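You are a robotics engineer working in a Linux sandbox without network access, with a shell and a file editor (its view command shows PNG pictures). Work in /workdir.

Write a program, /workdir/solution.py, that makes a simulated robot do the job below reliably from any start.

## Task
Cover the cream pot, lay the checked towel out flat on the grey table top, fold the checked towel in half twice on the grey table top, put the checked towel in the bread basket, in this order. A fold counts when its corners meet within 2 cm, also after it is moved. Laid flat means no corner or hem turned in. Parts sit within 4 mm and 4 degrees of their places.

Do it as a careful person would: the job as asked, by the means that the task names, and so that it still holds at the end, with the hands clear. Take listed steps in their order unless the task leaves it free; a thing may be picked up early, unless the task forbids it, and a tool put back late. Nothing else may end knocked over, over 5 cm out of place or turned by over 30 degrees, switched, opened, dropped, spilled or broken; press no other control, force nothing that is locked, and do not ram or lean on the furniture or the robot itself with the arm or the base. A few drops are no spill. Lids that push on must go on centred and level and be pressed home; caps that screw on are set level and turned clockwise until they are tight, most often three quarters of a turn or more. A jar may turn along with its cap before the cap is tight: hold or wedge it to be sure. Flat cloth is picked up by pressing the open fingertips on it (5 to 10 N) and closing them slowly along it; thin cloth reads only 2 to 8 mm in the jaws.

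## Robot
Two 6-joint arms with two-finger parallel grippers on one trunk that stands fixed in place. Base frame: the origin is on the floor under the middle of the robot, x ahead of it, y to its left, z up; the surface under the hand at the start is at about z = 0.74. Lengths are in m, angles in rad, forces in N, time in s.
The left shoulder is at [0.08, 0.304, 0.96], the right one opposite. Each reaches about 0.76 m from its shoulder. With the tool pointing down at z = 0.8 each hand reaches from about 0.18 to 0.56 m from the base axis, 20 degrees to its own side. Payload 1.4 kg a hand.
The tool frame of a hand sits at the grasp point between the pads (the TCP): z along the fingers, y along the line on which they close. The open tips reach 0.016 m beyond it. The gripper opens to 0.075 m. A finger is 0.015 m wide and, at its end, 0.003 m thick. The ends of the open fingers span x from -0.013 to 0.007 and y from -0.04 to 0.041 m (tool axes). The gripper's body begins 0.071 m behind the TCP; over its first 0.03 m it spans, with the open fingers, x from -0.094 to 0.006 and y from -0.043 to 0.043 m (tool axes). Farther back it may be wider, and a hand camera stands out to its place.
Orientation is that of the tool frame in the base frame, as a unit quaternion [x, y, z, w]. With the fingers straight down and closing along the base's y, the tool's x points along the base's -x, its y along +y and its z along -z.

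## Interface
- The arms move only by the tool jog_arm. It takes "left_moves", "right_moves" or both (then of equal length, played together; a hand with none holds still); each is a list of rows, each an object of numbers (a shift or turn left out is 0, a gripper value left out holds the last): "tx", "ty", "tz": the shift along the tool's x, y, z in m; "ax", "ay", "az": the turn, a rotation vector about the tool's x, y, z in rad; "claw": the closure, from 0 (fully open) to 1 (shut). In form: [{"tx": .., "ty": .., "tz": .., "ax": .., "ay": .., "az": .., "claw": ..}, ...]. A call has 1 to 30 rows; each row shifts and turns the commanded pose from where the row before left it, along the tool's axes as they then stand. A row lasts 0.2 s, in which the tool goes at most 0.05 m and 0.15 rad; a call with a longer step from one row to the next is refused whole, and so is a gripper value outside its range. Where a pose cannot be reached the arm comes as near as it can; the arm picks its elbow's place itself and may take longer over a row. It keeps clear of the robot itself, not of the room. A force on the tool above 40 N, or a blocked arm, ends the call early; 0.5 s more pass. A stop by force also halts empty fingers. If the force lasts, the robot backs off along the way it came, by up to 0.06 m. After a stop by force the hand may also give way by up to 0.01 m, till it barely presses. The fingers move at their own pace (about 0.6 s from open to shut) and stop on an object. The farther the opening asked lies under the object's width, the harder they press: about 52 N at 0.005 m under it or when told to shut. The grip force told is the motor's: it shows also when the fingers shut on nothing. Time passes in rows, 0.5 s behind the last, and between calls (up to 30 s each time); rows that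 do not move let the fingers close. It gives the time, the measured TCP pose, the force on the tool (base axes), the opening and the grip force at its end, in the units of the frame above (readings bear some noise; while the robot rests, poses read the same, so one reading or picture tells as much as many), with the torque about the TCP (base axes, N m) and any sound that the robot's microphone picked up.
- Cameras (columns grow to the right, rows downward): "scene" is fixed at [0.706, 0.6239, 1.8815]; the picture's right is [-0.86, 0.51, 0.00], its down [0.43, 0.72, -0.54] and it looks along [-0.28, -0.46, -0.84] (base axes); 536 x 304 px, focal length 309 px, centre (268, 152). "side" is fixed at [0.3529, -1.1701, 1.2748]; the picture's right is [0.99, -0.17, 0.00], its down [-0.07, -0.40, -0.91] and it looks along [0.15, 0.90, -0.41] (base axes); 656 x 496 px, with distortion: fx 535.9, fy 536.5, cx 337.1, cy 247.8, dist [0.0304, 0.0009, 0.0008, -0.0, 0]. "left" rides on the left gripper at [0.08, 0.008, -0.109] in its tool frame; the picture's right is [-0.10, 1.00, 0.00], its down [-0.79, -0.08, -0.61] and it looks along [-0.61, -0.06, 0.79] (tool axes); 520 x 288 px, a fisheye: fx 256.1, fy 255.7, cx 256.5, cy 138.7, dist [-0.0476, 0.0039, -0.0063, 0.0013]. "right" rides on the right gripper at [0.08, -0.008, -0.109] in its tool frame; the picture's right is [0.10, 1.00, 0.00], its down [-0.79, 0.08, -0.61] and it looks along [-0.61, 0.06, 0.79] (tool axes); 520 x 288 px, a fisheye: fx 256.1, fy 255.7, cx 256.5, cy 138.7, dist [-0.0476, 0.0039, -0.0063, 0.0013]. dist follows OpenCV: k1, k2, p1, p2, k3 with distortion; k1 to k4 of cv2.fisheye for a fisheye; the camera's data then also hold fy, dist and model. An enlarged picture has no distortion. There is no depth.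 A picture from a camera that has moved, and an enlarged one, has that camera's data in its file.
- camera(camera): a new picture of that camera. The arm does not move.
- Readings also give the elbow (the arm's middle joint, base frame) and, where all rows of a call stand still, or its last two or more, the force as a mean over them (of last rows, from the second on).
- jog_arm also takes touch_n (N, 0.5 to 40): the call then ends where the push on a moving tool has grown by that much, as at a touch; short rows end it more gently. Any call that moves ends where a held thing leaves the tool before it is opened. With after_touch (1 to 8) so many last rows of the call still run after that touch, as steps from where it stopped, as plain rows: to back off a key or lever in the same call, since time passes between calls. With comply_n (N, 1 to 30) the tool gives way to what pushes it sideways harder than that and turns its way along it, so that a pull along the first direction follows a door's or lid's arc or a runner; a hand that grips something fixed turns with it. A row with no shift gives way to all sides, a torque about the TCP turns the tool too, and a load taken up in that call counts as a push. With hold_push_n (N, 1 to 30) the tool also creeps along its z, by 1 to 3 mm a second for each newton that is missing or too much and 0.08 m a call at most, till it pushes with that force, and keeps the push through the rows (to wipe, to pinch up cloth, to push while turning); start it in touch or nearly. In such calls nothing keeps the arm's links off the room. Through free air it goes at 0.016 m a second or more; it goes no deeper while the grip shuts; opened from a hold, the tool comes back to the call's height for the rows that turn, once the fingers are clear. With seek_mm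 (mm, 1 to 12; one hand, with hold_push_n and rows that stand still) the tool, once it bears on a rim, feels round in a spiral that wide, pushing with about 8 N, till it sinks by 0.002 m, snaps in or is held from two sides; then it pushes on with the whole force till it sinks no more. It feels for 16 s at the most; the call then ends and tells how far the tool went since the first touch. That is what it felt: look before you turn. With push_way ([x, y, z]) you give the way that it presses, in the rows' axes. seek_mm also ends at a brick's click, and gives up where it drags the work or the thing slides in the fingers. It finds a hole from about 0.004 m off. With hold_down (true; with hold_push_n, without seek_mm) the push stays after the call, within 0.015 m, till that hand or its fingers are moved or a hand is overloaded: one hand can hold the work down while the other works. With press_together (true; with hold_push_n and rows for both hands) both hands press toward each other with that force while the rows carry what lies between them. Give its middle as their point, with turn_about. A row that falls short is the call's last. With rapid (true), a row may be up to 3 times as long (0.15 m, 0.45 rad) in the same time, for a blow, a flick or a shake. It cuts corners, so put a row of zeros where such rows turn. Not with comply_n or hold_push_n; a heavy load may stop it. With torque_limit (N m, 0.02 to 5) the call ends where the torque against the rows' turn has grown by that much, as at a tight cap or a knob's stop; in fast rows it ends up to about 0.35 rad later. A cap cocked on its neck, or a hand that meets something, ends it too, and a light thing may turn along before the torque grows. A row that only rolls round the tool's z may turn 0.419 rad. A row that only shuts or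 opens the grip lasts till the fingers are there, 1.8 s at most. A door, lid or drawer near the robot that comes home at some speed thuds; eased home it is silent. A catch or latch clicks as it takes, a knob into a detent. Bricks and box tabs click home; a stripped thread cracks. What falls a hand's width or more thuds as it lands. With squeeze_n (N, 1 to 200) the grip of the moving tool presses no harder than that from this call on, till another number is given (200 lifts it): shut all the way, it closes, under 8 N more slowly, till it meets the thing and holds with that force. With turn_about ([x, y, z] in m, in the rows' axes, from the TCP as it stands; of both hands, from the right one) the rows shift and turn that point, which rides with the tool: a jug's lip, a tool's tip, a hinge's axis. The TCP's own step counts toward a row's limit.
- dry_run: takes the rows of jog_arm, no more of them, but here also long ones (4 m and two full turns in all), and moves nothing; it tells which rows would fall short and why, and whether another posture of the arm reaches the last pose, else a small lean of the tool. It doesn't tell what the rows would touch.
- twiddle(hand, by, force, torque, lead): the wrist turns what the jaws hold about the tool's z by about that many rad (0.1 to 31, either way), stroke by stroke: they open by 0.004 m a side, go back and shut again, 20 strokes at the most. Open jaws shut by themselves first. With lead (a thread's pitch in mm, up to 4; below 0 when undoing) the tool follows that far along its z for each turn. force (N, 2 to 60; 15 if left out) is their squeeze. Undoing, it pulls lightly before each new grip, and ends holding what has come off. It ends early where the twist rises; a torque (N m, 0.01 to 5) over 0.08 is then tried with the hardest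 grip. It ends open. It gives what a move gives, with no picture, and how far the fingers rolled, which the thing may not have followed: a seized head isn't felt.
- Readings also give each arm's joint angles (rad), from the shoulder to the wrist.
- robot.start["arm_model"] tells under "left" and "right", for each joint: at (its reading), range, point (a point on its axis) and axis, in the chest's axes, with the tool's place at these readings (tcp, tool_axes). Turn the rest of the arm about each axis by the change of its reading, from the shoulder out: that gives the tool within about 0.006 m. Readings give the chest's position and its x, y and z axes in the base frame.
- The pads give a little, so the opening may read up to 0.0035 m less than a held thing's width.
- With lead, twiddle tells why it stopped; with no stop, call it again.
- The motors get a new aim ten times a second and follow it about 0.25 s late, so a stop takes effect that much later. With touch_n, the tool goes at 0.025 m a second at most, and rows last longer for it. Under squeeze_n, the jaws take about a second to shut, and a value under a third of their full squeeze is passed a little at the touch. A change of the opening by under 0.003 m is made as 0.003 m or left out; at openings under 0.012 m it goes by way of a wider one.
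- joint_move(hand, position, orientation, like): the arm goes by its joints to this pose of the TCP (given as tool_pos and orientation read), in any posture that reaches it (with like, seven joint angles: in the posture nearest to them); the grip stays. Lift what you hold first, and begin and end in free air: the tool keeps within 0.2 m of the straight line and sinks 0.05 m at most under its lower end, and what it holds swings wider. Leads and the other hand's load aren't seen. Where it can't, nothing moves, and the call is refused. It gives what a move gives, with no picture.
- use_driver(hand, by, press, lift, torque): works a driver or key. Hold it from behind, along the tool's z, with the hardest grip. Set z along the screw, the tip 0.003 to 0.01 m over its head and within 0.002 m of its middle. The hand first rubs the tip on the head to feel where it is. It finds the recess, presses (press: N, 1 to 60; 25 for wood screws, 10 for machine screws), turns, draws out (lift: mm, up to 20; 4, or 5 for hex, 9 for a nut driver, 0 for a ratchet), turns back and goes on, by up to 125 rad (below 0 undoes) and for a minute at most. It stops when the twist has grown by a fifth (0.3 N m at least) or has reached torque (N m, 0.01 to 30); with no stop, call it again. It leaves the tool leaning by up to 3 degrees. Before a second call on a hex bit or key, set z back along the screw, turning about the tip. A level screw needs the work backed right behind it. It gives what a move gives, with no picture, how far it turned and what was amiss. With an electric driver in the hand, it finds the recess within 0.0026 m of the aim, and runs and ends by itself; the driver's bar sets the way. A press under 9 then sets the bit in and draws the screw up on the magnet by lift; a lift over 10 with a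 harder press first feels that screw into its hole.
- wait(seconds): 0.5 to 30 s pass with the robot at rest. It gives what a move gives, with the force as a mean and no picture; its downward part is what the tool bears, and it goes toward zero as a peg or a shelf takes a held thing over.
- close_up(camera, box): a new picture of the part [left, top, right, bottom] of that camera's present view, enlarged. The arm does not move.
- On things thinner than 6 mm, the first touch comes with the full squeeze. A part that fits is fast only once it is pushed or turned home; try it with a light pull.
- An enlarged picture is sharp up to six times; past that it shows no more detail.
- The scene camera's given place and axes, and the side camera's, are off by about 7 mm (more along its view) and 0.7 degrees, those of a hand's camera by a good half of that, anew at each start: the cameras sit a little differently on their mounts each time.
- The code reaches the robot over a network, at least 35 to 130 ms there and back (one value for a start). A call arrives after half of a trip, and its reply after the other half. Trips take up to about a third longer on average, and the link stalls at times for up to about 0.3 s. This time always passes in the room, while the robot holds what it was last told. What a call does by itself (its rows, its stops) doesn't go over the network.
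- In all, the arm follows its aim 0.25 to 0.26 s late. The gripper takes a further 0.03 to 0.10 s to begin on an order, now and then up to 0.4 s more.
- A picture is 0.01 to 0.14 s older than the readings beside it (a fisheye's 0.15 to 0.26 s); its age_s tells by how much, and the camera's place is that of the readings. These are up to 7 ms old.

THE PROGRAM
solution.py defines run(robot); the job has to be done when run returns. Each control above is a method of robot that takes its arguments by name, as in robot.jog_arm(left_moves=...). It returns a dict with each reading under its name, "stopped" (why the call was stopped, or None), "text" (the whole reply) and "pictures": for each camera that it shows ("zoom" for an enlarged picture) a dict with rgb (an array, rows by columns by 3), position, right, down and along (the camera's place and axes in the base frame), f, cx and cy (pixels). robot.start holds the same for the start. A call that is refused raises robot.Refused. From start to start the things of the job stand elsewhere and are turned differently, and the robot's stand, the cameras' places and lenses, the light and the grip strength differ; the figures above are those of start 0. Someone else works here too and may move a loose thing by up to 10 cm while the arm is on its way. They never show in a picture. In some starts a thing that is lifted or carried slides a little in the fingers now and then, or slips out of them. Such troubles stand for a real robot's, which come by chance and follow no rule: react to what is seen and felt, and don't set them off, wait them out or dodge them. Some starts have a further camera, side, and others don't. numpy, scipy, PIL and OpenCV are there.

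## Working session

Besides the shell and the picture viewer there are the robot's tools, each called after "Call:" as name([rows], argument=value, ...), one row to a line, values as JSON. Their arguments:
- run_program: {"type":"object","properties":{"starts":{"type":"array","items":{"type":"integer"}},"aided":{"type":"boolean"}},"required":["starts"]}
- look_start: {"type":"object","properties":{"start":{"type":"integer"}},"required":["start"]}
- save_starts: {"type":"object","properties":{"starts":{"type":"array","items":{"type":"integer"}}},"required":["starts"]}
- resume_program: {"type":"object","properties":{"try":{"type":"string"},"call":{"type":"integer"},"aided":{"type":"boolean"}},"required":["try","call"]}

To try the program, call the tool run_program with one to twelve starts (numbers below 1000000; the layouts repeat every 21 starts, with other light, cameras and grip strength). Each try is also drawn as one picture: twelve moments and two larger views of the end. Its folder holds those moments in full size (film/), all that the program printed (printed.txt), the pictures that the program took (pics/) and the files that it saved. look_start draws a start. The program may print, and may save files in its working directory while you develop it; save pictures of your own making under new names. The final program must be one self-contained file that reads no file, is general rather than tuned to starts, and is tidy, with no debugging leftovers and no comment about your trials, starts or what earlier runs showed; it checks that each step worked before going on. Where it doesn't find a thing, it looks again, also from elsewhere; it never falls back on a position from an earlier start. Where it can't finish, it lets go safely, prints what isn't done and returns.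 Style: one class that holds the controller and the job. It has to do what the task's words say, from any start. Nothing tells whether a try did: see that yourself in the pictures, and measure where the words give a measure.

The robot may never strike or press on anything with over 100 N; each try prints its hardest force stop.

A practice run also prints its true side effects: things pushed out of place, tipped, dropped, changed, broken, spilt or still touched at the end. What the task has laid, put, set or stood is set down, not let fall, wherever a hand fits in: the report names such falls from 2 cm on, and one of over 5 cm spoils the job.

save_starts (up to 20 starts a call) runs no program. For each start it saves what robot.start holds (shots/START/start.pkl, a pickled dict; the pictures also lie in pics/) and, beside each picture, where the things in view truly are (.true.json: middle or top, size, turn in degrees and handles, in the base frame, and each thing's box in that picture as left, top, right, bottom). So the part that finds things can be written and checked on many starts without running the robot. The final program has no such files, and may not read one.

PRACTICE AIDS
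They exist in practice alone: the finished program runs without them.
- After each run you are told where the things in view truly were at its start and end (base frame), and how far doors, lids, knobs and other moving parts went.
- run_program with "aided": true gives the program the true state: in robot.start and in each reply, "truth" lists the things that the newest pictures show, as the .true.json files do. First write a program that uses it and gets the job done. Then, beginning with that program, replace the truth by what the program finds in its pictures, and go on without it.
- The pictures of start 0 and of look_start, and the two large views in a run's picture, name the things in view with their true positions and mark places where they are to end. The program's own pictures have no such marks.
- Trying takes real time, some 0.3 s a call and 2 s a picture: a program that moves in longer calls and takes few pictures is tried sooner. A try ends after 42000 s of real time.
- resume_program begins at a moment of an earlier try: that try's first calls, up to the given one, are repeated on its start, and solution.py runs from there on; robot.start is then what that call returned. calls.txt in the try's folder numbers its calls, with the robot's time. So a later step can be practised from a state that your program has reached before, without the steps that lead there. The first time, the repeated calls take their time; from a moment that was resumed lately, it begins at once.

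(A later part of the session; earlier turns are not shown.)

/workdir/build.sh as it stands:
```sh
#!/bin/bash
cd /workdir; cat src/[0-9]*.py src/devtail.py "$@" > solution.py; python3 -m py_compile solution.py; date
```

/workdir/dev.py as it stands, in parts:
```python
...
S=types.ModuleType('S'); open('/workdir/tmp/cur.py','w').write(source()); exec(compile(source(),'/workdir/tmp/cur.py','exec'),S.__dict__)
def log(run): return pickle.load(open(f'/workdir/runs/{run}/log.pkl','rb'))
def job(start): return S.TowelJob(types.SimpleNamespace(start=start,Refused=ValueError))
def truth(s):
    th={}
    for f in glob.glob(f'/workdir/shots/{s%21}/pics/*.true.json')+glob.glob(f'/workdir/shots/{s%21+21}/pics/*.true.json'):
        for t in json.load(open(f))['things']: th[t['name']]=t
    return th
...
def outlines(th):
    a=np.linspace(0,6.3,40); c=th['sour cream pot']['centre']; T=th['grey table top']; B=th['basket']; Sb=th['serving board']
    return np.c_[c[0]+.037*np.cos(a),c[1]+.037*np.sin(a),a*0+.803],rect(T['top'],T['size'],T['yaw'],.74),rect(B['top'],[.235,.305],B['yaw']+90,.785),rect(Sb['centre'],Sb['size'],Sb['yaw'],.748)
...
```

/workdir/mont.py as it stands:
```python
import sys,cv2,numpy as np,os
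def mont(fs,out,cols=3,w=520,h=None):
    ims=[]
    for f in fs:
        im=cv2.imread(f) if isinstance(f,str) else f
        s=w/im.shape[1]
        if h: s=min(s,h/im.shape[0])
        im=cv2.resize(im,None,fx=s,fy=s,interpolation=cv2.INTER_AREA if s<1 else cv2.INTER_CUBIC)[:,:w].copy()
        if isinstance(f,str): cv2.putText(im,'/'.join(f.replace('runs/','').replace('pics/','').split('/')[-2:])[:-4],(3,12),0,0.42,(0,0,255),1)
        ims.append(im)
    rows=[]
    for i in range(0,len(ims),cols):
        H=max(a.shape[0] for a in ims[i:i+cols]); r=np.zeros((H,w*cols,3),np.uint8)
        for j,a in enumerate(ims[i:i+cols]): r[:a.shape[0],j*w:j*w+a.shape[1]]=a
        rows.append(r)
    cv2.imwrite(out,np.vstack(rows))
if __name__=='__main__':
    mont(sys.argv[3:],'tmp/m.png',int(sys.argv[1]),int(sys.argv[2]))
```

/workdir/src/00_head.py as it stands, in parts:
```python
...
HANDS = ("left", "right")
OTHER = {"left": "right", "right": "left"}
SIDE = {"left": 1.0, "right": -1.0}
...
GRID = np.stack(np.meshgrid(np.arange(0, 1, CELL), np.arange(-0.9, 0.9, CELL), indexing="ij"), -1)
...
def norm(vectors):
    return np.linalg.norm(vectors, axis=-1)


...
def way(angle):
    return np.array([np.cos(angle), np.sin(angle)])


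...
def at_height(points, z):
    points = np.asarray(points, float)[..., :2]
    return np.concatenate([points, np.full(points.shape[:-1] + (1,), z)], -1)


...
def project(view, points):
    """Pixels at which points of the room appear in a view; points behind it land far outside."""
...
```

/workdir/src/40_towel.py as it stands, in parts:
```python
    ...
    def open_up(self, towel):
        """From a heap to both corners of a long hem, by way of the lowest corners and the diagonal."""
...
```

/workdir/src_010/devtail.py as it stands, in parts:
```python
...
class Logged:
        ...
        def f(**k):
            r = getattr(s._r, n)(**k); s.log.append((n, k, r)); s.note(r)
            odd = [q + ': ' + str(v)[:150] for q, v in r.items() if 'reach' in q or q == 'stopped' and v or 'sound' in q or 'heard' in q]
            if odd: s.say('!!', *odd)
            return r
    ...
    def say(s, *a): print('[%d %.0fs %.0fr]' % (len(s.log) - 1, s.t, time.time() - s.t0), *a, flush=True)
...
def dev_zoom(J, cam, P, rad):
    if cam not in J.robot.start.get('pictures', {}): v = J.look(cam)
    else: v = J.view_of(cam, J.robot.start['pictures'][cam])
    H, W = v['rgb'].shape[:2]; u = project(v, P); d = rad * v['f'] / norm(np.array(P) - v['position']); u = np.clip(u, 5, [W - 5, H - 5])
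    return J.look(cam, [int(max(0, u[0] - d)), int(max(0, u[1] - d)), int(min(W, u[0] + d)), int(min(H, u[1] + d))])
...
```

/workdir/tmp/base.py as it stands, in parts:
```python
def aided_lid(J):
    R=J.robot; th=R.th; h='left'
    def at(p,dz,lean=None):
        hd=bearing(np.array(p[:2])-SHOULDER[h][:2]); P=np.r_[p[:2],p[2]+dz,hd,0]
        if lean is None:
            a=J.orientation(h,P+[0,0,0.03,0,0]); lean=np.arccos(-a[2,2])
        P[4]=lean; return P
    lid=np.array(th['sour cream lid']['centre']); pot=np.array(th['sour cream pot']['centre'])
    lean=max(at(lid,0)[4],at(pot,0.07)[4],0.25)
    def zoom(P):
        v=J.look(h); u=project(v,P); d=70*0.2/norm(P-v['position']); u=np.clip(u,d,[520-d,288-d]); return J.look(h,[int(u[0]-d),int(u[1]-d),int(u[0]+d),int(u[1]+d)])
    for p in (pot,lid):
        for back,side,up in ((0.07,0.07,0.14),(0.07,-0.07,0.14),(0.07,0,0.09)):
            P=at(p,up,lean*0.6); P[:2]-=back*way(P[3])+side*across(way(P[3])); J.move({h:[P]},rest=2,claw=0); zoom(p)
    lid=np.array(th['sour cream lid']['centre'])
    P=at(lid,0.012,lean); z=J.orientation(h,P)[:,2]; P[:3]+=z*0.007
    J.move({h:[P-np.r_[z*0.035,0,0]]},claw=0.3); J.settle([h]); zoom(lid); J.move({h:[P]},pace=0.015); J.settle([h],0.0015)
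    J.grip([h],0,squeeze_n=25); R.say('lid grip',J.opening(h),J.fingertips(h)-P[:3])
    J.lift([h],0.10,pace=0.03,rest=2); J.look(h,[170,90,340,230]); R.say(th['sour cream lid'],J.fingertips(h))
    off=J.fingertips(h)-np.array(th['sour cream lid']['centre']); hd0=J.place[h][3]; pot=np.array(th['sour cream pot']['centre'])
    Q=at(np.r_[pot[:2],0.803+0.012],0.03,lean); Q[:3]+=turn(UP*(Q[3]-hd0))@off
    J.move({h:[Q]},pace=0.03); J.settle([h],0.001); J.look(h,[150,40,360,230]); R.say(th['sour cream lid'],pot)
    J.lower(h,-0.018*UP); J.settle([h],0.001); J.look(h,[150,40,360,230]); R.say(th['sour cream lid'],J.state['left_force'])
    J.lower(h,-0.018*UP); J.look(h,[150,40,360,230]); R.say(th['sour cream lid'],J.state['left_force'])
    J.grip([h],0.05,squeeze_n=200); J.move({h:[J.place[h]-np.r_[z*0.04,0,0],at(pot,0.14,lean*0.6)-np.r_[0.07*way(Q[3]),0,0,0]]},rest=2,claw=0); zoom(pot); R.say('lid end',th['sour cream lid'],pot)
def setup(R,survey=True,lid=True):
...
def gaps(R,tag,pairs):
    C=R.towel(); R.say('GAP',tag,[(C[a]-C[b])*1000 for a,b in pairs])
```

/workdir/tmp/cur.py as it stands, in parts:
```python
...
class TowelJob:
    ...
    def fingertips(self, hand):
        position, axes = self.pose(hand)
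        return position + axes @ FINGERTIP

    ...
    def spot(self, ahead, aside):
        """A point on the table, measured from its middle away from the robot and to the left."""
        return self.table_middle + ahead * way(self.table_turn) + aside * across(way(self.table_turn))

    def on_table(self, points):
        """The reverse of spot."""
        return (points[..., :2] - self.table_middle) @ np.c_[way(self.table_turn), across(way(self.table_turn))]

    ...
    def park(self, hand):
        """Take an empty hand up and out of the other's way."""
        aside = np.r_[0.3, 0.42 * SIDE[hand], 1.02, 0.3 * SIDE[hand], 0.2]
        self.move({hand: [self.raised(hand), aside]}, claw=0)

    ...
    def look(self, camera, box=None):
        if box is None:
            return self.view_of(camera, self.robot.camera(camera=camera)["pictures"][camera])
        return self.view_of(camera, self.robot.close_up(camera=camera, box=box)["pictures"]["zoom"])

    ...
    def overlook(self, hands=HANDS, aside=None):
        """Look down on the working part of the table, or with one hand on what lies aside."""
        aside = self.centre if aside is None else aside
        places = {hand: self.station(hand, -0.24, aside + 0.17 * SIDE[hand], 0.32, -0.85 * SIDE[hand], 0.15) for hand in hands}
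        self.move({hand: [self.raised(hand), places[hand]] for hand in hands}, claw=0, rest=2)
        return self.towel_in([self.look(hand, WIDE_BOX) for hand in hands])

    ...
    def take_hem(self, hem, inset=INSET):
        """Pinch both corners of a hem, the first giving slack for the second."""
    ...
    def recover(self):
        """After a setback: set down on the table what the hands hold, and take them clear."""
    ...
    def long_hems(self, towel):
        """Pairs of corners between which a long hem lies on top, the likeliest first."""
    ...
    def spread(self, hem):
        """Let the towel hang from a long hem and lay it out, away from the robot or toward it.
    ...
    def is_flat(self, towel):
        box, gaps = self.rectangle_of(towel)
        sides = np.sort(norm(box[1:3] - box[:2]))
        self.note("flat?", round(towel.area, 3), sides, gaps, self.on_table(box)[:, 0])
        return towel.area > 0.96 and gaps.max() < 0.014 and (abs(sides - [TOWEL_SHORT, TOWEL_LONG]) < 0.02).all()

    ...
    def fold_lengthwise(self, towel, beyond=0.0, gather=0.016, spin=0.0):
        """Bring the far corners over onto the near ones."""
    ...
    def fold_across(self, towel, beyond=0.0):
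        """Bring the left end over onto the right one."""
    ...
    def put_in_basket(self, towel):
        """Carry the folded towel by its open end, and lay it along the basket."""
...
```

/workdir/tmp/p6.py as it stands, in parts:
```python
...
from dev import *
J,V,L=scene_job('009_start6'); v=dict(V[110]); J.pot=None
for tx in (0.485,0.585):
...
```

View /workdir/start0/pics/000_side.png

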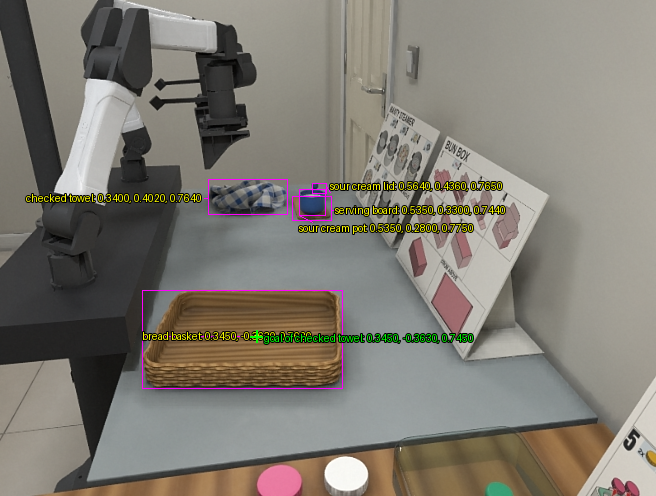

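```bash
cd /workdir; export OMP_NUM_THREADS=1
python3 - <<'E'
from dev import *
keys={s:(truth(s)['sour cream lid']['centre'][:2]+truth(s)['basket']['top'][:2]) for s in range(21)}
b=open('tmp/base.py').read()
if 'LAYOUTS' not in b:
    b+='LAYOUTS='+repr(keys)+'''
def layout(R):
    k=np.array(R.th['sour cream lid']['centre'][:2]+R.th['basket']['top'][:2]); return min(LAYOUTS,key=lambda s:norm(k-LAYOUTS[s]))
def mask_lid(J,R):
    old=J.hidden; lid=np.array(R.th['sour cream lid']['centre'])
    def hidden(view):
        m=old(view); ring=lid[:2]+0.042*way(np.linspace(0,6.3,16)).T; px=project(view,np.vstack([at_height(ring,0.74),at_height(ring,0.785)]))
        if abs(px).max()<2000: cv2.fillConvexPoly(m,cv2.convexHull(px.astype(np.int32)),1)
        return m
    J.hidden=hidden
def fresh(J,R):
    if not any(t['name']=='checked towel' for t in R.log[-1][2].get('truth',[])): J.look('scene')
    return np.array(R.th['checked towel']['own_corners'])
'''
    open('tmp/base.py','w').write(b)
E
cat > tmp/e4.py <<'E'
GRIPS=[("D",.021),("D",.014),("E",.028),("E",.020)]
STYLES=[(.008,.012,.04),(.03,.045,0),(.02,.03,.04)]
ORDER=[1,5,6,7,10,11,12,13,20,0,2,4]
def experiment(R):
    s=layout(R); k=ORDER.index(s) if s in ORDER else s
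    grip,style=GRIPS[k%4],STYLES[k%3]; share=(0,-0.85,-0.5)[(k//2)%3]; depth=(0.032,0.024)[k//6%2]; draw=(1,1,0)[(k//4)%3]; pace=(0.025,0.048)[k%2]
    R.say('layout',s,grip,style,share,depth,draw,pace)
    tilted=R.th['sour cream lid']['tilt']!=0
    J=setup(R,lid=not tilted); c=J.on_table(np.array(R.th['checked towel']['centre']))
    if tilted: mask_lid(J,R)
    def note(*a):
        R.say(*a)
        if a[0] in('hanging','laid','TROUBLE','shot','shot2'):
            P=at_height(J.spot(-0.17,J.centre),0.8) if a[0]!='shot2' else np.mean(fresh(J,R),0)
            dev_zoom(J,'side' if a[0] in('shot2','hanging') and 'side' in R.start['pictures'] else 'scene',P,0.4 if a[0]!='shot2' else 0.25); R.towel()
        if a[0]=='setting':
            for h in a[1:]: J.look(h,[150,40,370,230]); R.say(h,J.fingertips(h))
            R.towel()
    J.note=note
    def true_tip(hand):
        C=fresh(J,R); tip=C[C[:,2].argmin()]; R.say('tip',tip,'holder',J.fingertips(OTHER[hand]),'hand',J.fingertips(hand)); return tip
    def true_corner(xy,hand):
        C=fresh(J,R); C=C[C[:,2]<0.77]; p=C[norm(C[:,:2]-xy).argmin()][:2]; R.say('base',hand,p-xy); return p
    J.true_tip,J.true_corner=true_tip,true_corner
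    J.park('right'); towel=J.overlook(['left'],c[1]-0.05)
    flat=False; clean=0
    for round_ in range(6):
        if R.t>420: break
        try:
            hems=J.long_hems(towel) if towel.area>0.55 else []
            R.say('ROUND',round_,round(towel.area,2),[(round(h.score,2),h.far,h.clean) for h in hems])
            if hems and hems[0].score>0.3:
                J.take_hem(hems[0],grip if hems[0].clean else ("D",0.021)); J.spread(hems[0].far,style); clean+=hems[0].clean
            else:
                J.open_up(towel); J.spread(False,STYLES[2])
            towel=J.overlook(); J.note('laid'); J.is_flat(towel)
            flat=R.th['checked towel']['lies_open']>=0.93
            if flat and clean: break
        except RuntimeError as e:
            J.note('TROUBLE',e)
            try: J.recover()
            except RuntimeError as e: R.say('RECOVER',e); J.grip(HANDS,0.07); [J.park(h) for h in HANDS]
            towel=J.overlook()
    R.say('FLAT' if flat else 'NOT FLAT')
    if towel.area<0.85: return
    J.fold_lengthwise(towel,grip,style); towel=J.overlook(); J.note('shot'); gaps(R,1,((0,3),(1,2)))
    J.fold_across(towel,share,depth,draw,pace,style); towel=J.overlook(); J.note('shot'); gaps(R,2,((0,3),(1,2),(0,1),(2,3)))
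    J.put_in_basket(towel,share,depth,style); dev_zoom(J,'scene',at_height(J.basket,0.75),0.22); gaps(R,3,((0,3),(1,2),(0,1),(2,3)))
E
cat > tmp/k2.py <<'E'
"""kinematic walk-through of the stations with a fake robot"""
import sys; sys.path.insert(0,'.')
from dev import *
L=log('009_start6'); N=types.SimpleNamespace
for s in map(int,sys.argv[1:]) if sys.argv[1:] else range(21):
    if s==3: continue
    J=job(L[0][2]); th=truth(s); T=th['grey table top']; B=th['basket']; J.table_middle=np.array(T['top'][:2]); J.pot=np.r_[J.spot(.05,.305),.775]
    J.basket=np.r_[B['top'][:2],np.radians(B['yaw']+90)]; a=J.basket[2]; J.basket_edge=J.on_table(J.basket)[1]+abs(np.sin(a))*0.15+np.cos(a)*0.1175; J.centre=np.clip(-T['top'][1],0.26,0.345)
    J.follow=lambda *a,**k:None; J.settle=lambda *a,**k:None; J.holds=lambda h:True; J.note=lambda *a:None; J.look=lambda *a:None; J.fingertips=lambda h:J.place[h][:3].copy()
    C=lambda x,y,a:N(tip=J.spot(x,y),inward=S.way(a),likeness=1)
    def rectangle(x0,x1,y0,y1):
        T_=J.on_table(S.GRID); m=(T_[...,0]>x0)&(T_[...,0]<x1)&(T_[...,1]>y0)&(T_[...,1]<y1)
        return N(mask=m,points=S.GRID[m],weave=m*1j,corners=[C(x1,y1,-2.36),C(x1,y0,2.36),C(x0,y1,-.78),C(x0,y0,.78)])
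    c=J.centre; flat=rectangle(-.338,-.008,c-.235,c+.235); x0=max(-.338,.21-T['top'][0]); bad=[]
    def t(name,seen,f):
        J.towel_in=lambda v:seen; J.place={h:np.r_[0.3,.42*S.SIDE[h],1.02,0,.2] for h in S.HANDS}
        try: f()
        except RuntimeError as e:
            import traceback; fr=[q.name for q in traceback.extract_tb(e.__traceback__)][2:-2]; bad.append(f'{name}/{"/".join(q for q in fr if q not in("move","<listcomp>"))}: {str(e)[4:].replace(" hand cannot reach","")}')
    heap=rectangle(-.24,-.06,.35,.53); t('look',flat,lambda:J.overlook())
    for l1 in (0.3,0.45,0.55):
        ls=iter([l1]*9); 
        J.true_tip=lambda h:J.place[S.OTHER[h]][:3]-[0,0,l1 if h=='right' else 0.555]
        t(f'open{l1}',heap,lambda:(J.open_up(heap),J.spread(False,(.02,.03,.04))))
    near=rectangle(max(-.338,.19-T['top'][0]),-.008,c-.235,c+.235)
    J.true_corner=lambda xy,h:xy
    for g in (("D",.021),("E",.028)):
        for far in (0,1): t(f'spread{far}{g[0]}',near,lambda:(J.take_hem(N(corners=dict(zip(S.HANDS,near.corners[2-2*far:]))),g),J.spread(far,(.02,.03,.04))))
        t('fold1'+g[0],flat,lambda:J.fold_lengthwise(flat,g,(.02,.03,.04)))
    for sh in (0,-.85):
        t(f'fold2{sh}',flat,lambda:J.fold_across(rectangle(x0,x0+.17,c-.235,c+.235),sh,.03,1,.03,(.02,.03,.04))); t(f'basket{sh}',flat,lambda:J.put_in_basket(rectangle(x0,x0+.17,c-.235,c),sh,.03,(.02,.03,.04)))
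    print(s,T['top'][:2],*bad,sep='\n    ',flush=True)
E
time python3 tmp/k2.py 0 1 2 4 5 6
```

```text
Traceback (most recent call last):
  File "/workdir/tmp/k2.py", line 24, in <module>
    t(f'open{l1}',heap,lambda:(J.open_up(heap),J.spread(False,(.02,.03,.04))))
    ~^^^^^^^^^^^^^^^^^^^^^^^^^^^^^^^^^^^^^^^^^^^^^^^^^^^^^^^^^^^^^^^^^^^^^^^^^
  File "/workdir/tmp/k2.py", line 17, in t
    try: f()
         ~^^
  File "/workdir/tmp/k2.py", line 24, in <lambda>
    t(f'open{l1}',heap,lambda:(J.open_up(heap),J.spread(False,(.02,.03,.04))))
                               ~~~~~~~~~^^^^^^
  File "/workdir/tmp/cur.py", line 737, in open_up
    tip = near[(near @ ahead).argmax()]
               ~~~~~~~~~~~~~~~~~~~~~^^
ValueError: attempt to get argmax of an empty sequence

real	0m1.558s
user	0m1.316s
sys	0m0.193s
```

```bash
cd /workdir; export OMP_NUM_THREADS=1
python3 - <<'E'
s=open('tmp/k2.py').read()
s=s.replace("t(f'open{l1}',heap,lambda:(J.open_up(heap)","t(f'open{l1}',rectangle(-.29,-.04,-.1,.5),lambda:(J.open_up(heap)")
open('tmp/k2.py','w').write(s)
E
time python3 tmp/k2.py
```

```text
0
    [0.485, -0.025]
1
    [0.585, -0.225]
    fold2-0.85/fold_across: left [ 0.26 -0.16  0.8 ]
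2
    [0.635, -0.175]
4
    [0.535, -0.375]
    fold2-0.85/fold_across: left [ 0.22 -0.18  0.84]
5
    [0.585, -0.225]
    fold2-0.85/fold_across: left [ 0.26 -0.16  0.8 ]
6
    [0.585, -0.125]
7
    [0.585, -0.225]
    fold2-0.85/fold_across: left [ 0.26 -0.16  0.8 ]
8
    [0.535, -0.375]
    fold2-0.85/fold_across: left [ 0.22 -0.18  0.84]
9
    [0.585, -0.125]
10
    [0.585, -0.125]
11
    [0.585, -0.225]
    fold2-0.85/fold_across: left [ 0.26 -0.16  0.8 ]
12
    [0.535, -0.075]
13
    [0.535, -0.175]
    fold2-0.85/fold_across: left [ 0.22 -0.13  0.78]
14
    [0.585, -0.025]
15
    [0.485, -0.125]
16
    [0.585, -0.025]
    basket-0.85/put_in_basket: right [ 0.33 -0.19  1.04]
17
    [0.585, -0.225]
    fold2-0.85/fold_across: left [ 0.26 -0.16  0.8 ]
18
    [0.485, -0.125]
19
    [0.535, -0.175]
    fold2-0.85/fold_across: left [ 0.22 -0.13  0.78]
20
    [0.585, -0.125]
real	1m34.985s
user	1m34.377s
sys	0m0.504s
```

```bash
cd /workdir; export OMP_NUM_THREADS=1
python3 - <<'E'
s=open('tmp/e4.py').read()
s=s.replace("share=(0,-0.85,-0.5)[(k//2)%3];","share={1:0,5:-.5,6:-.85,7:0,10:-.85,11:-.5,12:0,13:0,20:-.85,0:-.85,2:-.5,4:0}.get(s,0);")
open('tmp/e4.py','w').write(s)
E
./build.sh tmp/base.py tmp/e4.py; cp -r src src_013
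```

```text
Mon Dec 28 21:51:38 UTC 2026
```

Call:
run_program(starts=[1,5,6,7,10,11,12,13,20,0,2,4], aided=true)

```text
start 1: the program ran to its end; ended at 319 s after 237 calls; force stops 0; side effects: br towel is still touched; picture: runs/013_start1/film.png
truly, at the start (base frame, m): sour cream lid middle [0.595, 0.196, 0.767], turned -108.0 degrees; checked towel middle [0.429, 0.197, 0.764], its own corners [[0.343, 0.136, 0.75], [0.361, 0.273, 0.742], [0.41, 0.223, 0.783], [0.452, 0.095, 0.771]], 20% lying open; grey table top top [0.585, -0.225, 0.74], turned -90.0 degrees; basket top [0.451, -0.518, 0.745], turned -104.0 degrees; sour cream pot middle [0.634, 0.08, 0.775], turned -90.0 degrees; serving board middle [0.635, 0.13, 0.744], turned -90.0 degrees
truly, at the end (base frame, m): sour cream lid middle [0.636, 0.079, 0.814], turned -119.0 degrees; checked towel middle [0.365, -0.065, 0.752], its own corners [[0.285, -0.271, 0.814], [0.316, -0.071, 0.75], [0.389, 0.194, 0.751], [0.469, -0.129, 0.742]], 39% lying open; grey table top top [0.585, -0.225, 0.74], turned -90.0 degrees; basket top [0.451, -0.518, 0.745], turned -104.0 degrees; bread basket middle [0.451, -0.518, 0.762], turned -104.0 degrees; sour cream pot middle [0.634, 0.08, 0.775], turned -90.0 degrees; serving board middle [0.635, 0.13, 0.744], turned -90.0 degrees
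 ~~~~~~~~~~~~~~~~~~~~~^^
ValueError: attempt to get argmax of an empty sequence

start 5: the program ran to its end; ended at 416 s after 303 calls; force stops 0; side effects: none; picture: runs/013_start5/film.png
truly, at the start (base frame, m): sour cream lid middle [0.607, 0.198, 0.767], turned 103.0 degrees; checked towel middle [0.442, 0.264, 0.763], its own corners [[0.34, 0.231, 0.748], [0.397, 0.352, 0.741], [0.428, 0.301, 0.78], [0.428, 0.161, 0.767]], 23% lying open; grey table top top [0.585, -0.225, 0.74], turned -90.0 degrees; basket top [0.441, -0.519, 0.745], turned -89.0 degrees
truly, at the end (base frame, m): sour cream lid middle [0.599, 0.194, 0.767], turned 101.0 degrees; checked towel middle [0.415, 0.048, 0.741], its own corners [[0.256, 0.287, 0.741], [0.242, -0.187, 0.741], [0.579, -0.193, 0.741], [0.589, 0.27, 0.742]], 99% lying open; grey table top top [0.585, -0.225, 0.74], turned -90.0 degrees; basket top [0.441, -0.519, 0.745], turned -89.0 degrees; serving board middle [0.634, 0.13, 0.744], turned -90.0 degrees; sour cream pot middle [0.635, 0.08, 0.775], turned -90.0 degrees; steamer leaflet middle [0.864, 0.01, 0.883], turned -90.0 degrees
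e jaws do not catch the corner")
RuntimeError: the jaws do not catch the corner

start 6: the program ran to its end; ended at 207 s after 161 calls; force stops 0; side effects: br towel is still touched; picture: runs/013_start6/film.png
truly, at the start (base frame, m): sour cream lid middle [0.656, 0.304, 0.767], turned -143.0 degrees; checked towel middle [0.411, 0.262, 0.763], its own corners [[0.313, 0.238, 0.741], [0.366, 0.377, 0.742], [0.41, 0.296, 0.783], [0.383, 0.166, 0.757]], 21% lying open; grey table top top [0.585, -0.125, 0.74], turned -90.0 degrees; basket top [0.441, -0.395, 0.745], turned -68.0 degrees; sour cream pot middle [0.635, 0.18, 0.775], turned -90.0 degrees; serving board middle [0.635, 0.23, 0.744], turned -90.0 degrees; bread basket middle [0.441, -0.395, 0.762], turned -68.0 degrees
truly, at the end (base frame, m): sour cream lid middle [0.634, 0.18, 0.814], turned -156.0 degrees; checked towel middle [0.42, 0.07, 1.133], its own corners [[0.404, 0.168, 1.022], [0.429, 0.003, 1.03], [0.477, -0.031, 1.091], [0.45, 0.048, 1.048]], 12% lying open; grey table top top [0.585, -0.125, 0.74], turned -90.0 degrees; basket top [0.441, -0.395, 0.745], turned -68.0 degrees; sour cream pot middle [0.635, 0.18, 0.775], turned -90.0 degrees; serving board middle [0.635, 0.23, 0.744], turned -90.0 degrees
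truly, parts that move: pink bun box left inner wall turns from 90 (shut) to 0 (open) degrees: 0 at the start, 0 to 0 on the way, 0 at the end
blocked (forearm on the other arm); the commanded pose is now the measured one)

start 7: the program ran to its end; ended at 165 s after 135 calls; force stops 0; side effects: br towel is still touched; picture: runs/013_start7/film.png
truly, at the start (base frame, m): sour cream lid middle [0.681, 0.192, 0.767], turned -133.0 degrees; checked towel middle [0.442, 0.176, 0.763], its own corners [[0.347, 0.139, 0.741], [0.395, 0.268, 0.741], [0.433, 0.195, 0.793], [0.418, 0.067, 0.768]], 21% lying open; grey table top top [0.585, -0.225, 0.74], turned -90.0 degrees; basket top [0.45, -0.525, 0.745], turned -87.0 degrees; sour cream pot middle [0.635, 0.08, 0.775], turned -90.0 degrees
truly, at the end (base frame, m): sour cream lid middle [0.638, 0.079, 0.817], turned -143.0 degrees; checked towel middle [0.387, -0.083, 1.237], its own corners [[0.374, -0.111, 1.373], [0.345, -0.119, 0.992], [0.386, -0.075, 1.232], [0.4, -0.11, 1.367]], 8% lying open; grey table top top [0.585, -0.225, 0.74], turned -90.0 degrees; basket top [0.45, -0.525, 0.745], turned -87.0 degrees
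solution.py:670: RuntimeWarning: invalid value encountered in sqrt
  low = np.r_[top[:2] + [0, 0.17 * SIDE[giver]], top[2] - 0.8 * np.sqrt(length**2 - 0.17**2), self.place[giver][3], 0.6]
solution.py:235: RuntimeWarning: invalid value encountered in cast
  counts = np.maximum(norm(legs[..., :3]) / pace, norm(legs[..., 3:]) / 0.135).max(0).astype(int) + 1
or: cannot access local variable 'hand' where it is not associated with a value

start 10: the program ran to its end; ended at 422 s after 284 calls; force stops 0; side effects: none; picture: runs/013_start10/film.png
truly, at the start (base frame, m): sour cream lid middle [0.6, 0.283, 0.767], turned 45.0 degrees; checked towel middle [0.43, 0.27, 0.761], its own corners [[0.332, 0.233, 0.741], [0.371, 0.376, 0.749], [0.411, 0.306, 0.776], [0.431, 0.162, 0.774]], 22% lying open; grey table top top [0.585, -0.125, 0.74], turned -90.0 degrees; basket top [0.445, -0.453, 0.745], turned -67.0 degrees; sour cream pot middle [0.635, 0.18, 0.775], turned -90.0 degrees; serving board middle [0.635, 0.23, 0.744], turned -90.0 degrees
truly, at the end (base frame, m): sour cream lid middle [0.638, 0.181, 0.817], turned 34.0 degrees; checked towel middle [0.352, 0.109, 0.749], its own corners [[0.558, 0.281, 0.741], [0.404, -0.044, 0.744], [0.268, -0.092, 0.741], [0.268, 0.345, 0.773]], 59% lying open; grey table top top [0.585, -0.125, 0.74], turned -90.0 degrees; basket top [0.445, -0.453, 0.745], turned -67.0 degrees; sour cream pot middle [0.635, 0.18, 0.775], turned -90.0 degrees; serving board middle [0.635, 0.23, 0.744], turned -90.0 degrees

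start 11: the program ran to its end; ended at 291 s after 211 calls; force stops 0; side effects: none; picture: runs/013_start11/film.png
truly, at the start (base frame, m): sour cream lid middle [0.622, 0.21, 0.767], turned 117.0 degrees; checked towel middle [0.44, 0.27, 0.764], its own corners [[0.354, 0.213, 0.745], [0.374, 0.349, 0.741], [0.419, 0.293, 0.789], [0.458, 0.16, 0.756]], 20% lying open; grey table top top [0.585, -0.225, 0.74], turned -90.0 degrees; basket top [0.439, -0.56, 0.745], turned -77.0 degrees; sour cream pot middle [0.635, 0.08, 0.775], turned -90.0 degrees
truly, at the end (base frame, m): sour cream lid middle [0.464, 0.208, 0.759], turned 113.0 degrees; checked towel middle [0.418, -0.022, 0.758], its own corners [[0.352, 0.047, 0.741], [0.405, -0.098, 0.769], [0.366, -0.1, 0.743], [0.377, 0.044, 0.741]], 15% lying open; grey table top top [0.585, -0.225, 0.74], turned -90.0 degrees; basket top [0.439, -0.56, 0.745], turned -77.0 degrees

start 12: the program ran to its end; ended at 450 s after 308 calls; force stops 0; side effects: none; picture: runs/013_start12/film.png
truly, at the start (base frame, m): sour cream lid middle [0.605, 0.341, 0.767], turned -136.0 degrees; checked towel middle [0.402, 0.345, 0.763], its own corners [[0.329, 0.272, 0.741], [0.31, 0.407, 0.745], [0.363, 0.37, 0.787], [0.438, 0.247, 0.776]], 21% lying open; grey table top top [0.535, -0.075, 0.74], turned -90.0 degrees; basket top [0.373, -0.435, 0.745], turned -82.0 degrees; sour cream pot middle [0.585, 0.23, 0.775], turned -90.0 degrees; serving board middle [0.585, 0.28, 0.744], turned -90.0 degrees
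truly, at the end (base frame, m): sour cream lid middle [0.583, 0.229, 0.814], turned -151.0 degrees; checked towel middle [0.424, 0.05, 0.751], its own corners [[0.391, 0.248, 0.741], [0.443, -0.13, 0.748], [0.225, 0.088, 0.741], [0.407, -0.063, 0.743]], 39% lying open; grey table top top [0.535, -0.075, 0.74], turned -90.0 degrees; basket top [0.373, -0.435, 0.745], turned -82.0 degrees; sour cream pot middle [0.585, 0.23, 0.775], turned -90.0 degrees; serving board middle [0.585, 0.28, 0.744], turned -90.0 degrees

start 13: the program ran to its end; ended at 431 s after 296 calls; force stops 0; side effects: none; picture: runs/013_start13/film.png
truly, at the start (base frame, m): sour cream lid middle [0.579, 0.261, 0.767], turned -54.0 degrees; checked towel middle [0.373, 0.228, 0.761], its own corners [[0.3, 0.151, 0.741], [0.269, 0.294, 0.749], [0.339, 0.243, 0.779], [0.424, 0.129, 0.771]], 23% lying open; grey table top top [0.535, -0.175, 0.74], turned -90.0 degrees; basket top [0.391, -0.447, 0.745], turned -96.0 degrees; sour cream pot middle [0.585, 0.13, 0.775], turned -90.0 degrees; serving board middle [0.585, 0.18, 0.744], turned -90.0 degrees
truly, at the end (base frame, m): sour cream lid middle [0.588, 0.131, 0.814], turned -68.0 degrees; checked towel middle [0.294, 0.117, 0.744], its own corners [[0.221, -0.116, 0.741], [0.25, 0.358, 0.742], [0.287, 0.345, 0.745], [0.243, -0.102, 0.748]], 44% lying open; grey table top top [0.535, -0.175, 0.74], turned -90.0 degrees; basket top [0.391, -0.447, 0.745], turned -96.0 degrees; bread basket middle [0.391, -0.447, 0.762], turned -96.0 degrees; serving board middle [0.585, 0.18, 0.744], turned -90.0 degrees; sour cream pot middle [0.585, 0.13, 0.775], turned -90.0 degrees
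not catch the towel's end")
RuntimeError: the jaws do not catch the towel's end

start 20: the program ran to its end; ended at 181 s after 153 calls; force stops 0; side effects: br towel is still touched; picture: runs/013_start20/film.png
truly, at the start (base frame, m): sour cream lid middle [0.655, 0.297, 0.767], turned -70.0 degrees; checked towel middle [0.46, 0.344, 0.765], its own corners [[0.367, 0.3, 0.741], [0.396, 0.435, 0.742], [0.442, 0.376, 0.788], [0.453, 0.243, 0.763]], 22% lying open; grey table top top [0.585, -0.125, 0.74], turned -90.0 degrees; basket top [0.413, -0.448, 0.745], turned -87.0 degrees; sour cream pot middle [0.635, 0.18, 0.775], turned -90.0 degrees; serving board middle [0.635, 0.23, 0.744], turned -90.0 degrees
truly, at the end (base frame, m): sour cream lid middle [0.634, 0.179, 0.814], turned -80.0 degrees; checked towel middle [0.421, 0.02, 1.098], its own corners [[0.445, 0.019, 1.02], [0.388, 0.039, 0.944], [0.451, 0.025, 0.955], [0.489, -0.027, 1.043]], 11% lying open; grey table top top [0.585, -0.125, 0.74], turned -90.0 degrees; basket top [0.413, -0.448, 0.745], turned -87.0 degrees; sour cream pot middle [0.635, 0.18, 0.775], turned -90.0 degrees; serving board middle [0.635, 0.23, 0.744], turned -90.0 degrees
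truly, parts that move: pink bun box left front ear turns from 90 (shut) to 0 (open) degrees: -0 at the start, -0 to -0 on the way, -0 at the end; pink bun box left outer wall turns from 90 (shut) to 0 (open) degrees: 0 at the start, 0 to 0 on the way, 0 at the end; pink bun box left wall top turns from 90 (shut) to 0 (open) degrees: 0 at the start, 0 to 0 on the way, 0 at the end; pink bun box left inner wall turns from 90 (shut) to 0 (open) degrees: 0 at the start, 0 to 0 on the way, 0 at the end; pink bun box left back ear turns from 90 (shut) to 0 (open) degrees: 0 at the start, 0 to 0 on the way, 0 at the end; pink bun box left lid wing turns from 90 (shut) to 0 (open) degrees: 0 at the start, 0 to 0 on the way, 0 at the end
'stopped'] or 'out of reach'})")
RuntimeError: a move fell short (out of reach)

start 0: the program ran to its end; ended at 423 s after 265 calls; force stops 0; side effects: br towel is still touched; picture: runs/013_start0/film.png
truly, at the start (base frame, m): sour cream lid middle [0.564, 0.436, 0.765], turned 175.0 degrees; checked towel middle [0.34, 0.402, 0.764], its own corners [[0.261, 0.333, 0.741], [0.258, 0.469, 0.741], [0.307, 0.421, 0.779], [0.361, 0.315, 0.741]], 23% lying open; grey table top top [0.485, -0.025, 0.74], turned -90.0 degrees; basket top [0.345, -0.363, 0.745], turned -99.0 degrees; sour cream pot middle [0.535, 0.28, 0.775], turned -90.0 degrees; serving board middle [0.535, 0.33, 0.744], turned -90.0 degrees; bread basket middle [0.345, -0.363, 0.762], turned -99.0 degrees
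truly, at the end (base frame, m): sour cream lid middle [0.564, 0.436, 0.765], turned 175.0 degrees; checked towel middle [0.334, 0.107, 1.289], its own corners [[0.344, 0.135, 1.089], [0.374, 0.095, 1.408], [0.458, 0.124, 1.368], [0.334, 0.147, 1.04]], 9% lying open; grey table top top [0.485, -0.025, 0.74], turned -90.0 degrees; basket top [0.345, -0.363, 0.745], turned -99.0 degrees
solution.py:670: RuntimeWarning: invalid value encountered in sqrt
  low = np.r_[top[:2] + [0, 0.17 * SIDE[giver]], top[2] - 0.8 * np.sqrt(length**2 - 0.17**2), self.place[giver][3], 0.6]
solution.py:235: RuntimeWarning: invalid value encountered in cast
  counts = np.maximum(norm(legs[..., :3]) / pace, norm(legs[..., 3:]) / 0.135).max(0).astype(int) + 1
or: cannot access local variable 'hand' where it is not associated with a value

start 2: the program ran to its end; ended at 527 s after 343 calls; force stops 0; side effects: none; picture: runs/013_start2/film.png
truly, at the start (base frame, m): sour cream lid middle [0.734, 0.29, 0.764], turned -97.0 degrees; checked towel middle [0.494, 0.298, 0.765], its own corners [[0.417, 0.232, 0.741], [0.419, 0.377, 0.742], [0.475, 0.317, 0.791], [0.504, 0.199, 0.75]], 19% lying open; grey table top top [0.635, -0.175, 0.74], turned -90.0 degrees; basket top [0.483, -0.496, 0.745], turned -96.0 degrees; sour cream pot middle [0.685, 0.13, 0.775], turned -90.0 degrees; serving board middle [0.685, 0.18, 0.744], turned -90.0 degrees
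truly, at the end (base frame, m): sour cream lid middle [0.734, 0.29, 0.764], turned -97.0 degrees; checked towel middle [0.364, 0.133, 0.752], its own corners [[0.32, -0.105, 0.772], [0.328, 0.269, 0.751], [0.519, 0.307, 0.743], [0.423, 0.138, 0.741]], 33% lying open; grey table top top [0.635, -0.175, 0.74], turned -90.0 degrees; basket top [0.483, -0.496, 0.745], turned -96.0 degrees; sour cream pot middle [0.685, 0.13, 0.775], turned -90.0 degrees; serving board middle [0.685, 0.18, 0.744], turned -90.0 degrees

start 4: the program ran to its end; ended at 480 s after 305 calls; force stops 0; side effects: br towel is still touched; picture: runs/013_start4/film.png
truly, at the start (base frame, m): sour cream lid middle [0.647, 0.035, 0.764], turned -70.0 degrees; checked towel middle [0.376, 0.101, 0.765], its own corners [[0.293, 0.037, 0.741], [0.307, 0.173, 0.741], [0.348, 0.123, 0.782], [0.389, -0.002, 0.744]], 19% lying open; grey table top top [0.535, -0.375, 0.74], turned -90.0 degrees; basket top [0.401, -0.687, 0.745], turned -73.0 degrees; sour cream pot middle [0.585, -0.07, 0.775], turned -90.0 degrees; serving board middle [0.585, -0.02, 0.744], turned -90.0 degrees
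truly, at the end (base frame, m): sour cream lid middle [0.647, 0.035, 0.764], turned -70.0 degrees; checked towel middle [0.336, -0.138, 0.753], its own corners [[0.214, -0.158, 0.741], [0.328, -0.266, 0.741], [0.336, -0.258, 0.758], [0.356, -0.222, 0.754]], 25% lying open; grey table top top [0.535, -0.375, 0.74], turned -90.0 degrees; basket top [0.401, -0.687, 0.745], turned -73.0 degrees; sour cream pot middle [0.585, -0.07, 0.775], turned -90.0 degrees; serving board middle [0.585, -0.02, 0.744], turned -90.0 degrees; bread basket middle [0.401, -0.687, 0.762], turned -73.0 degrees
truly, parts that move: door lever turns from 0 (shut) to 40 (open) degrees: -0 at the start, -0 to -0 on the way, -0 at the end
l has slipped from the jaws")
RuntimeError: the towel has slipped from the jaws
```

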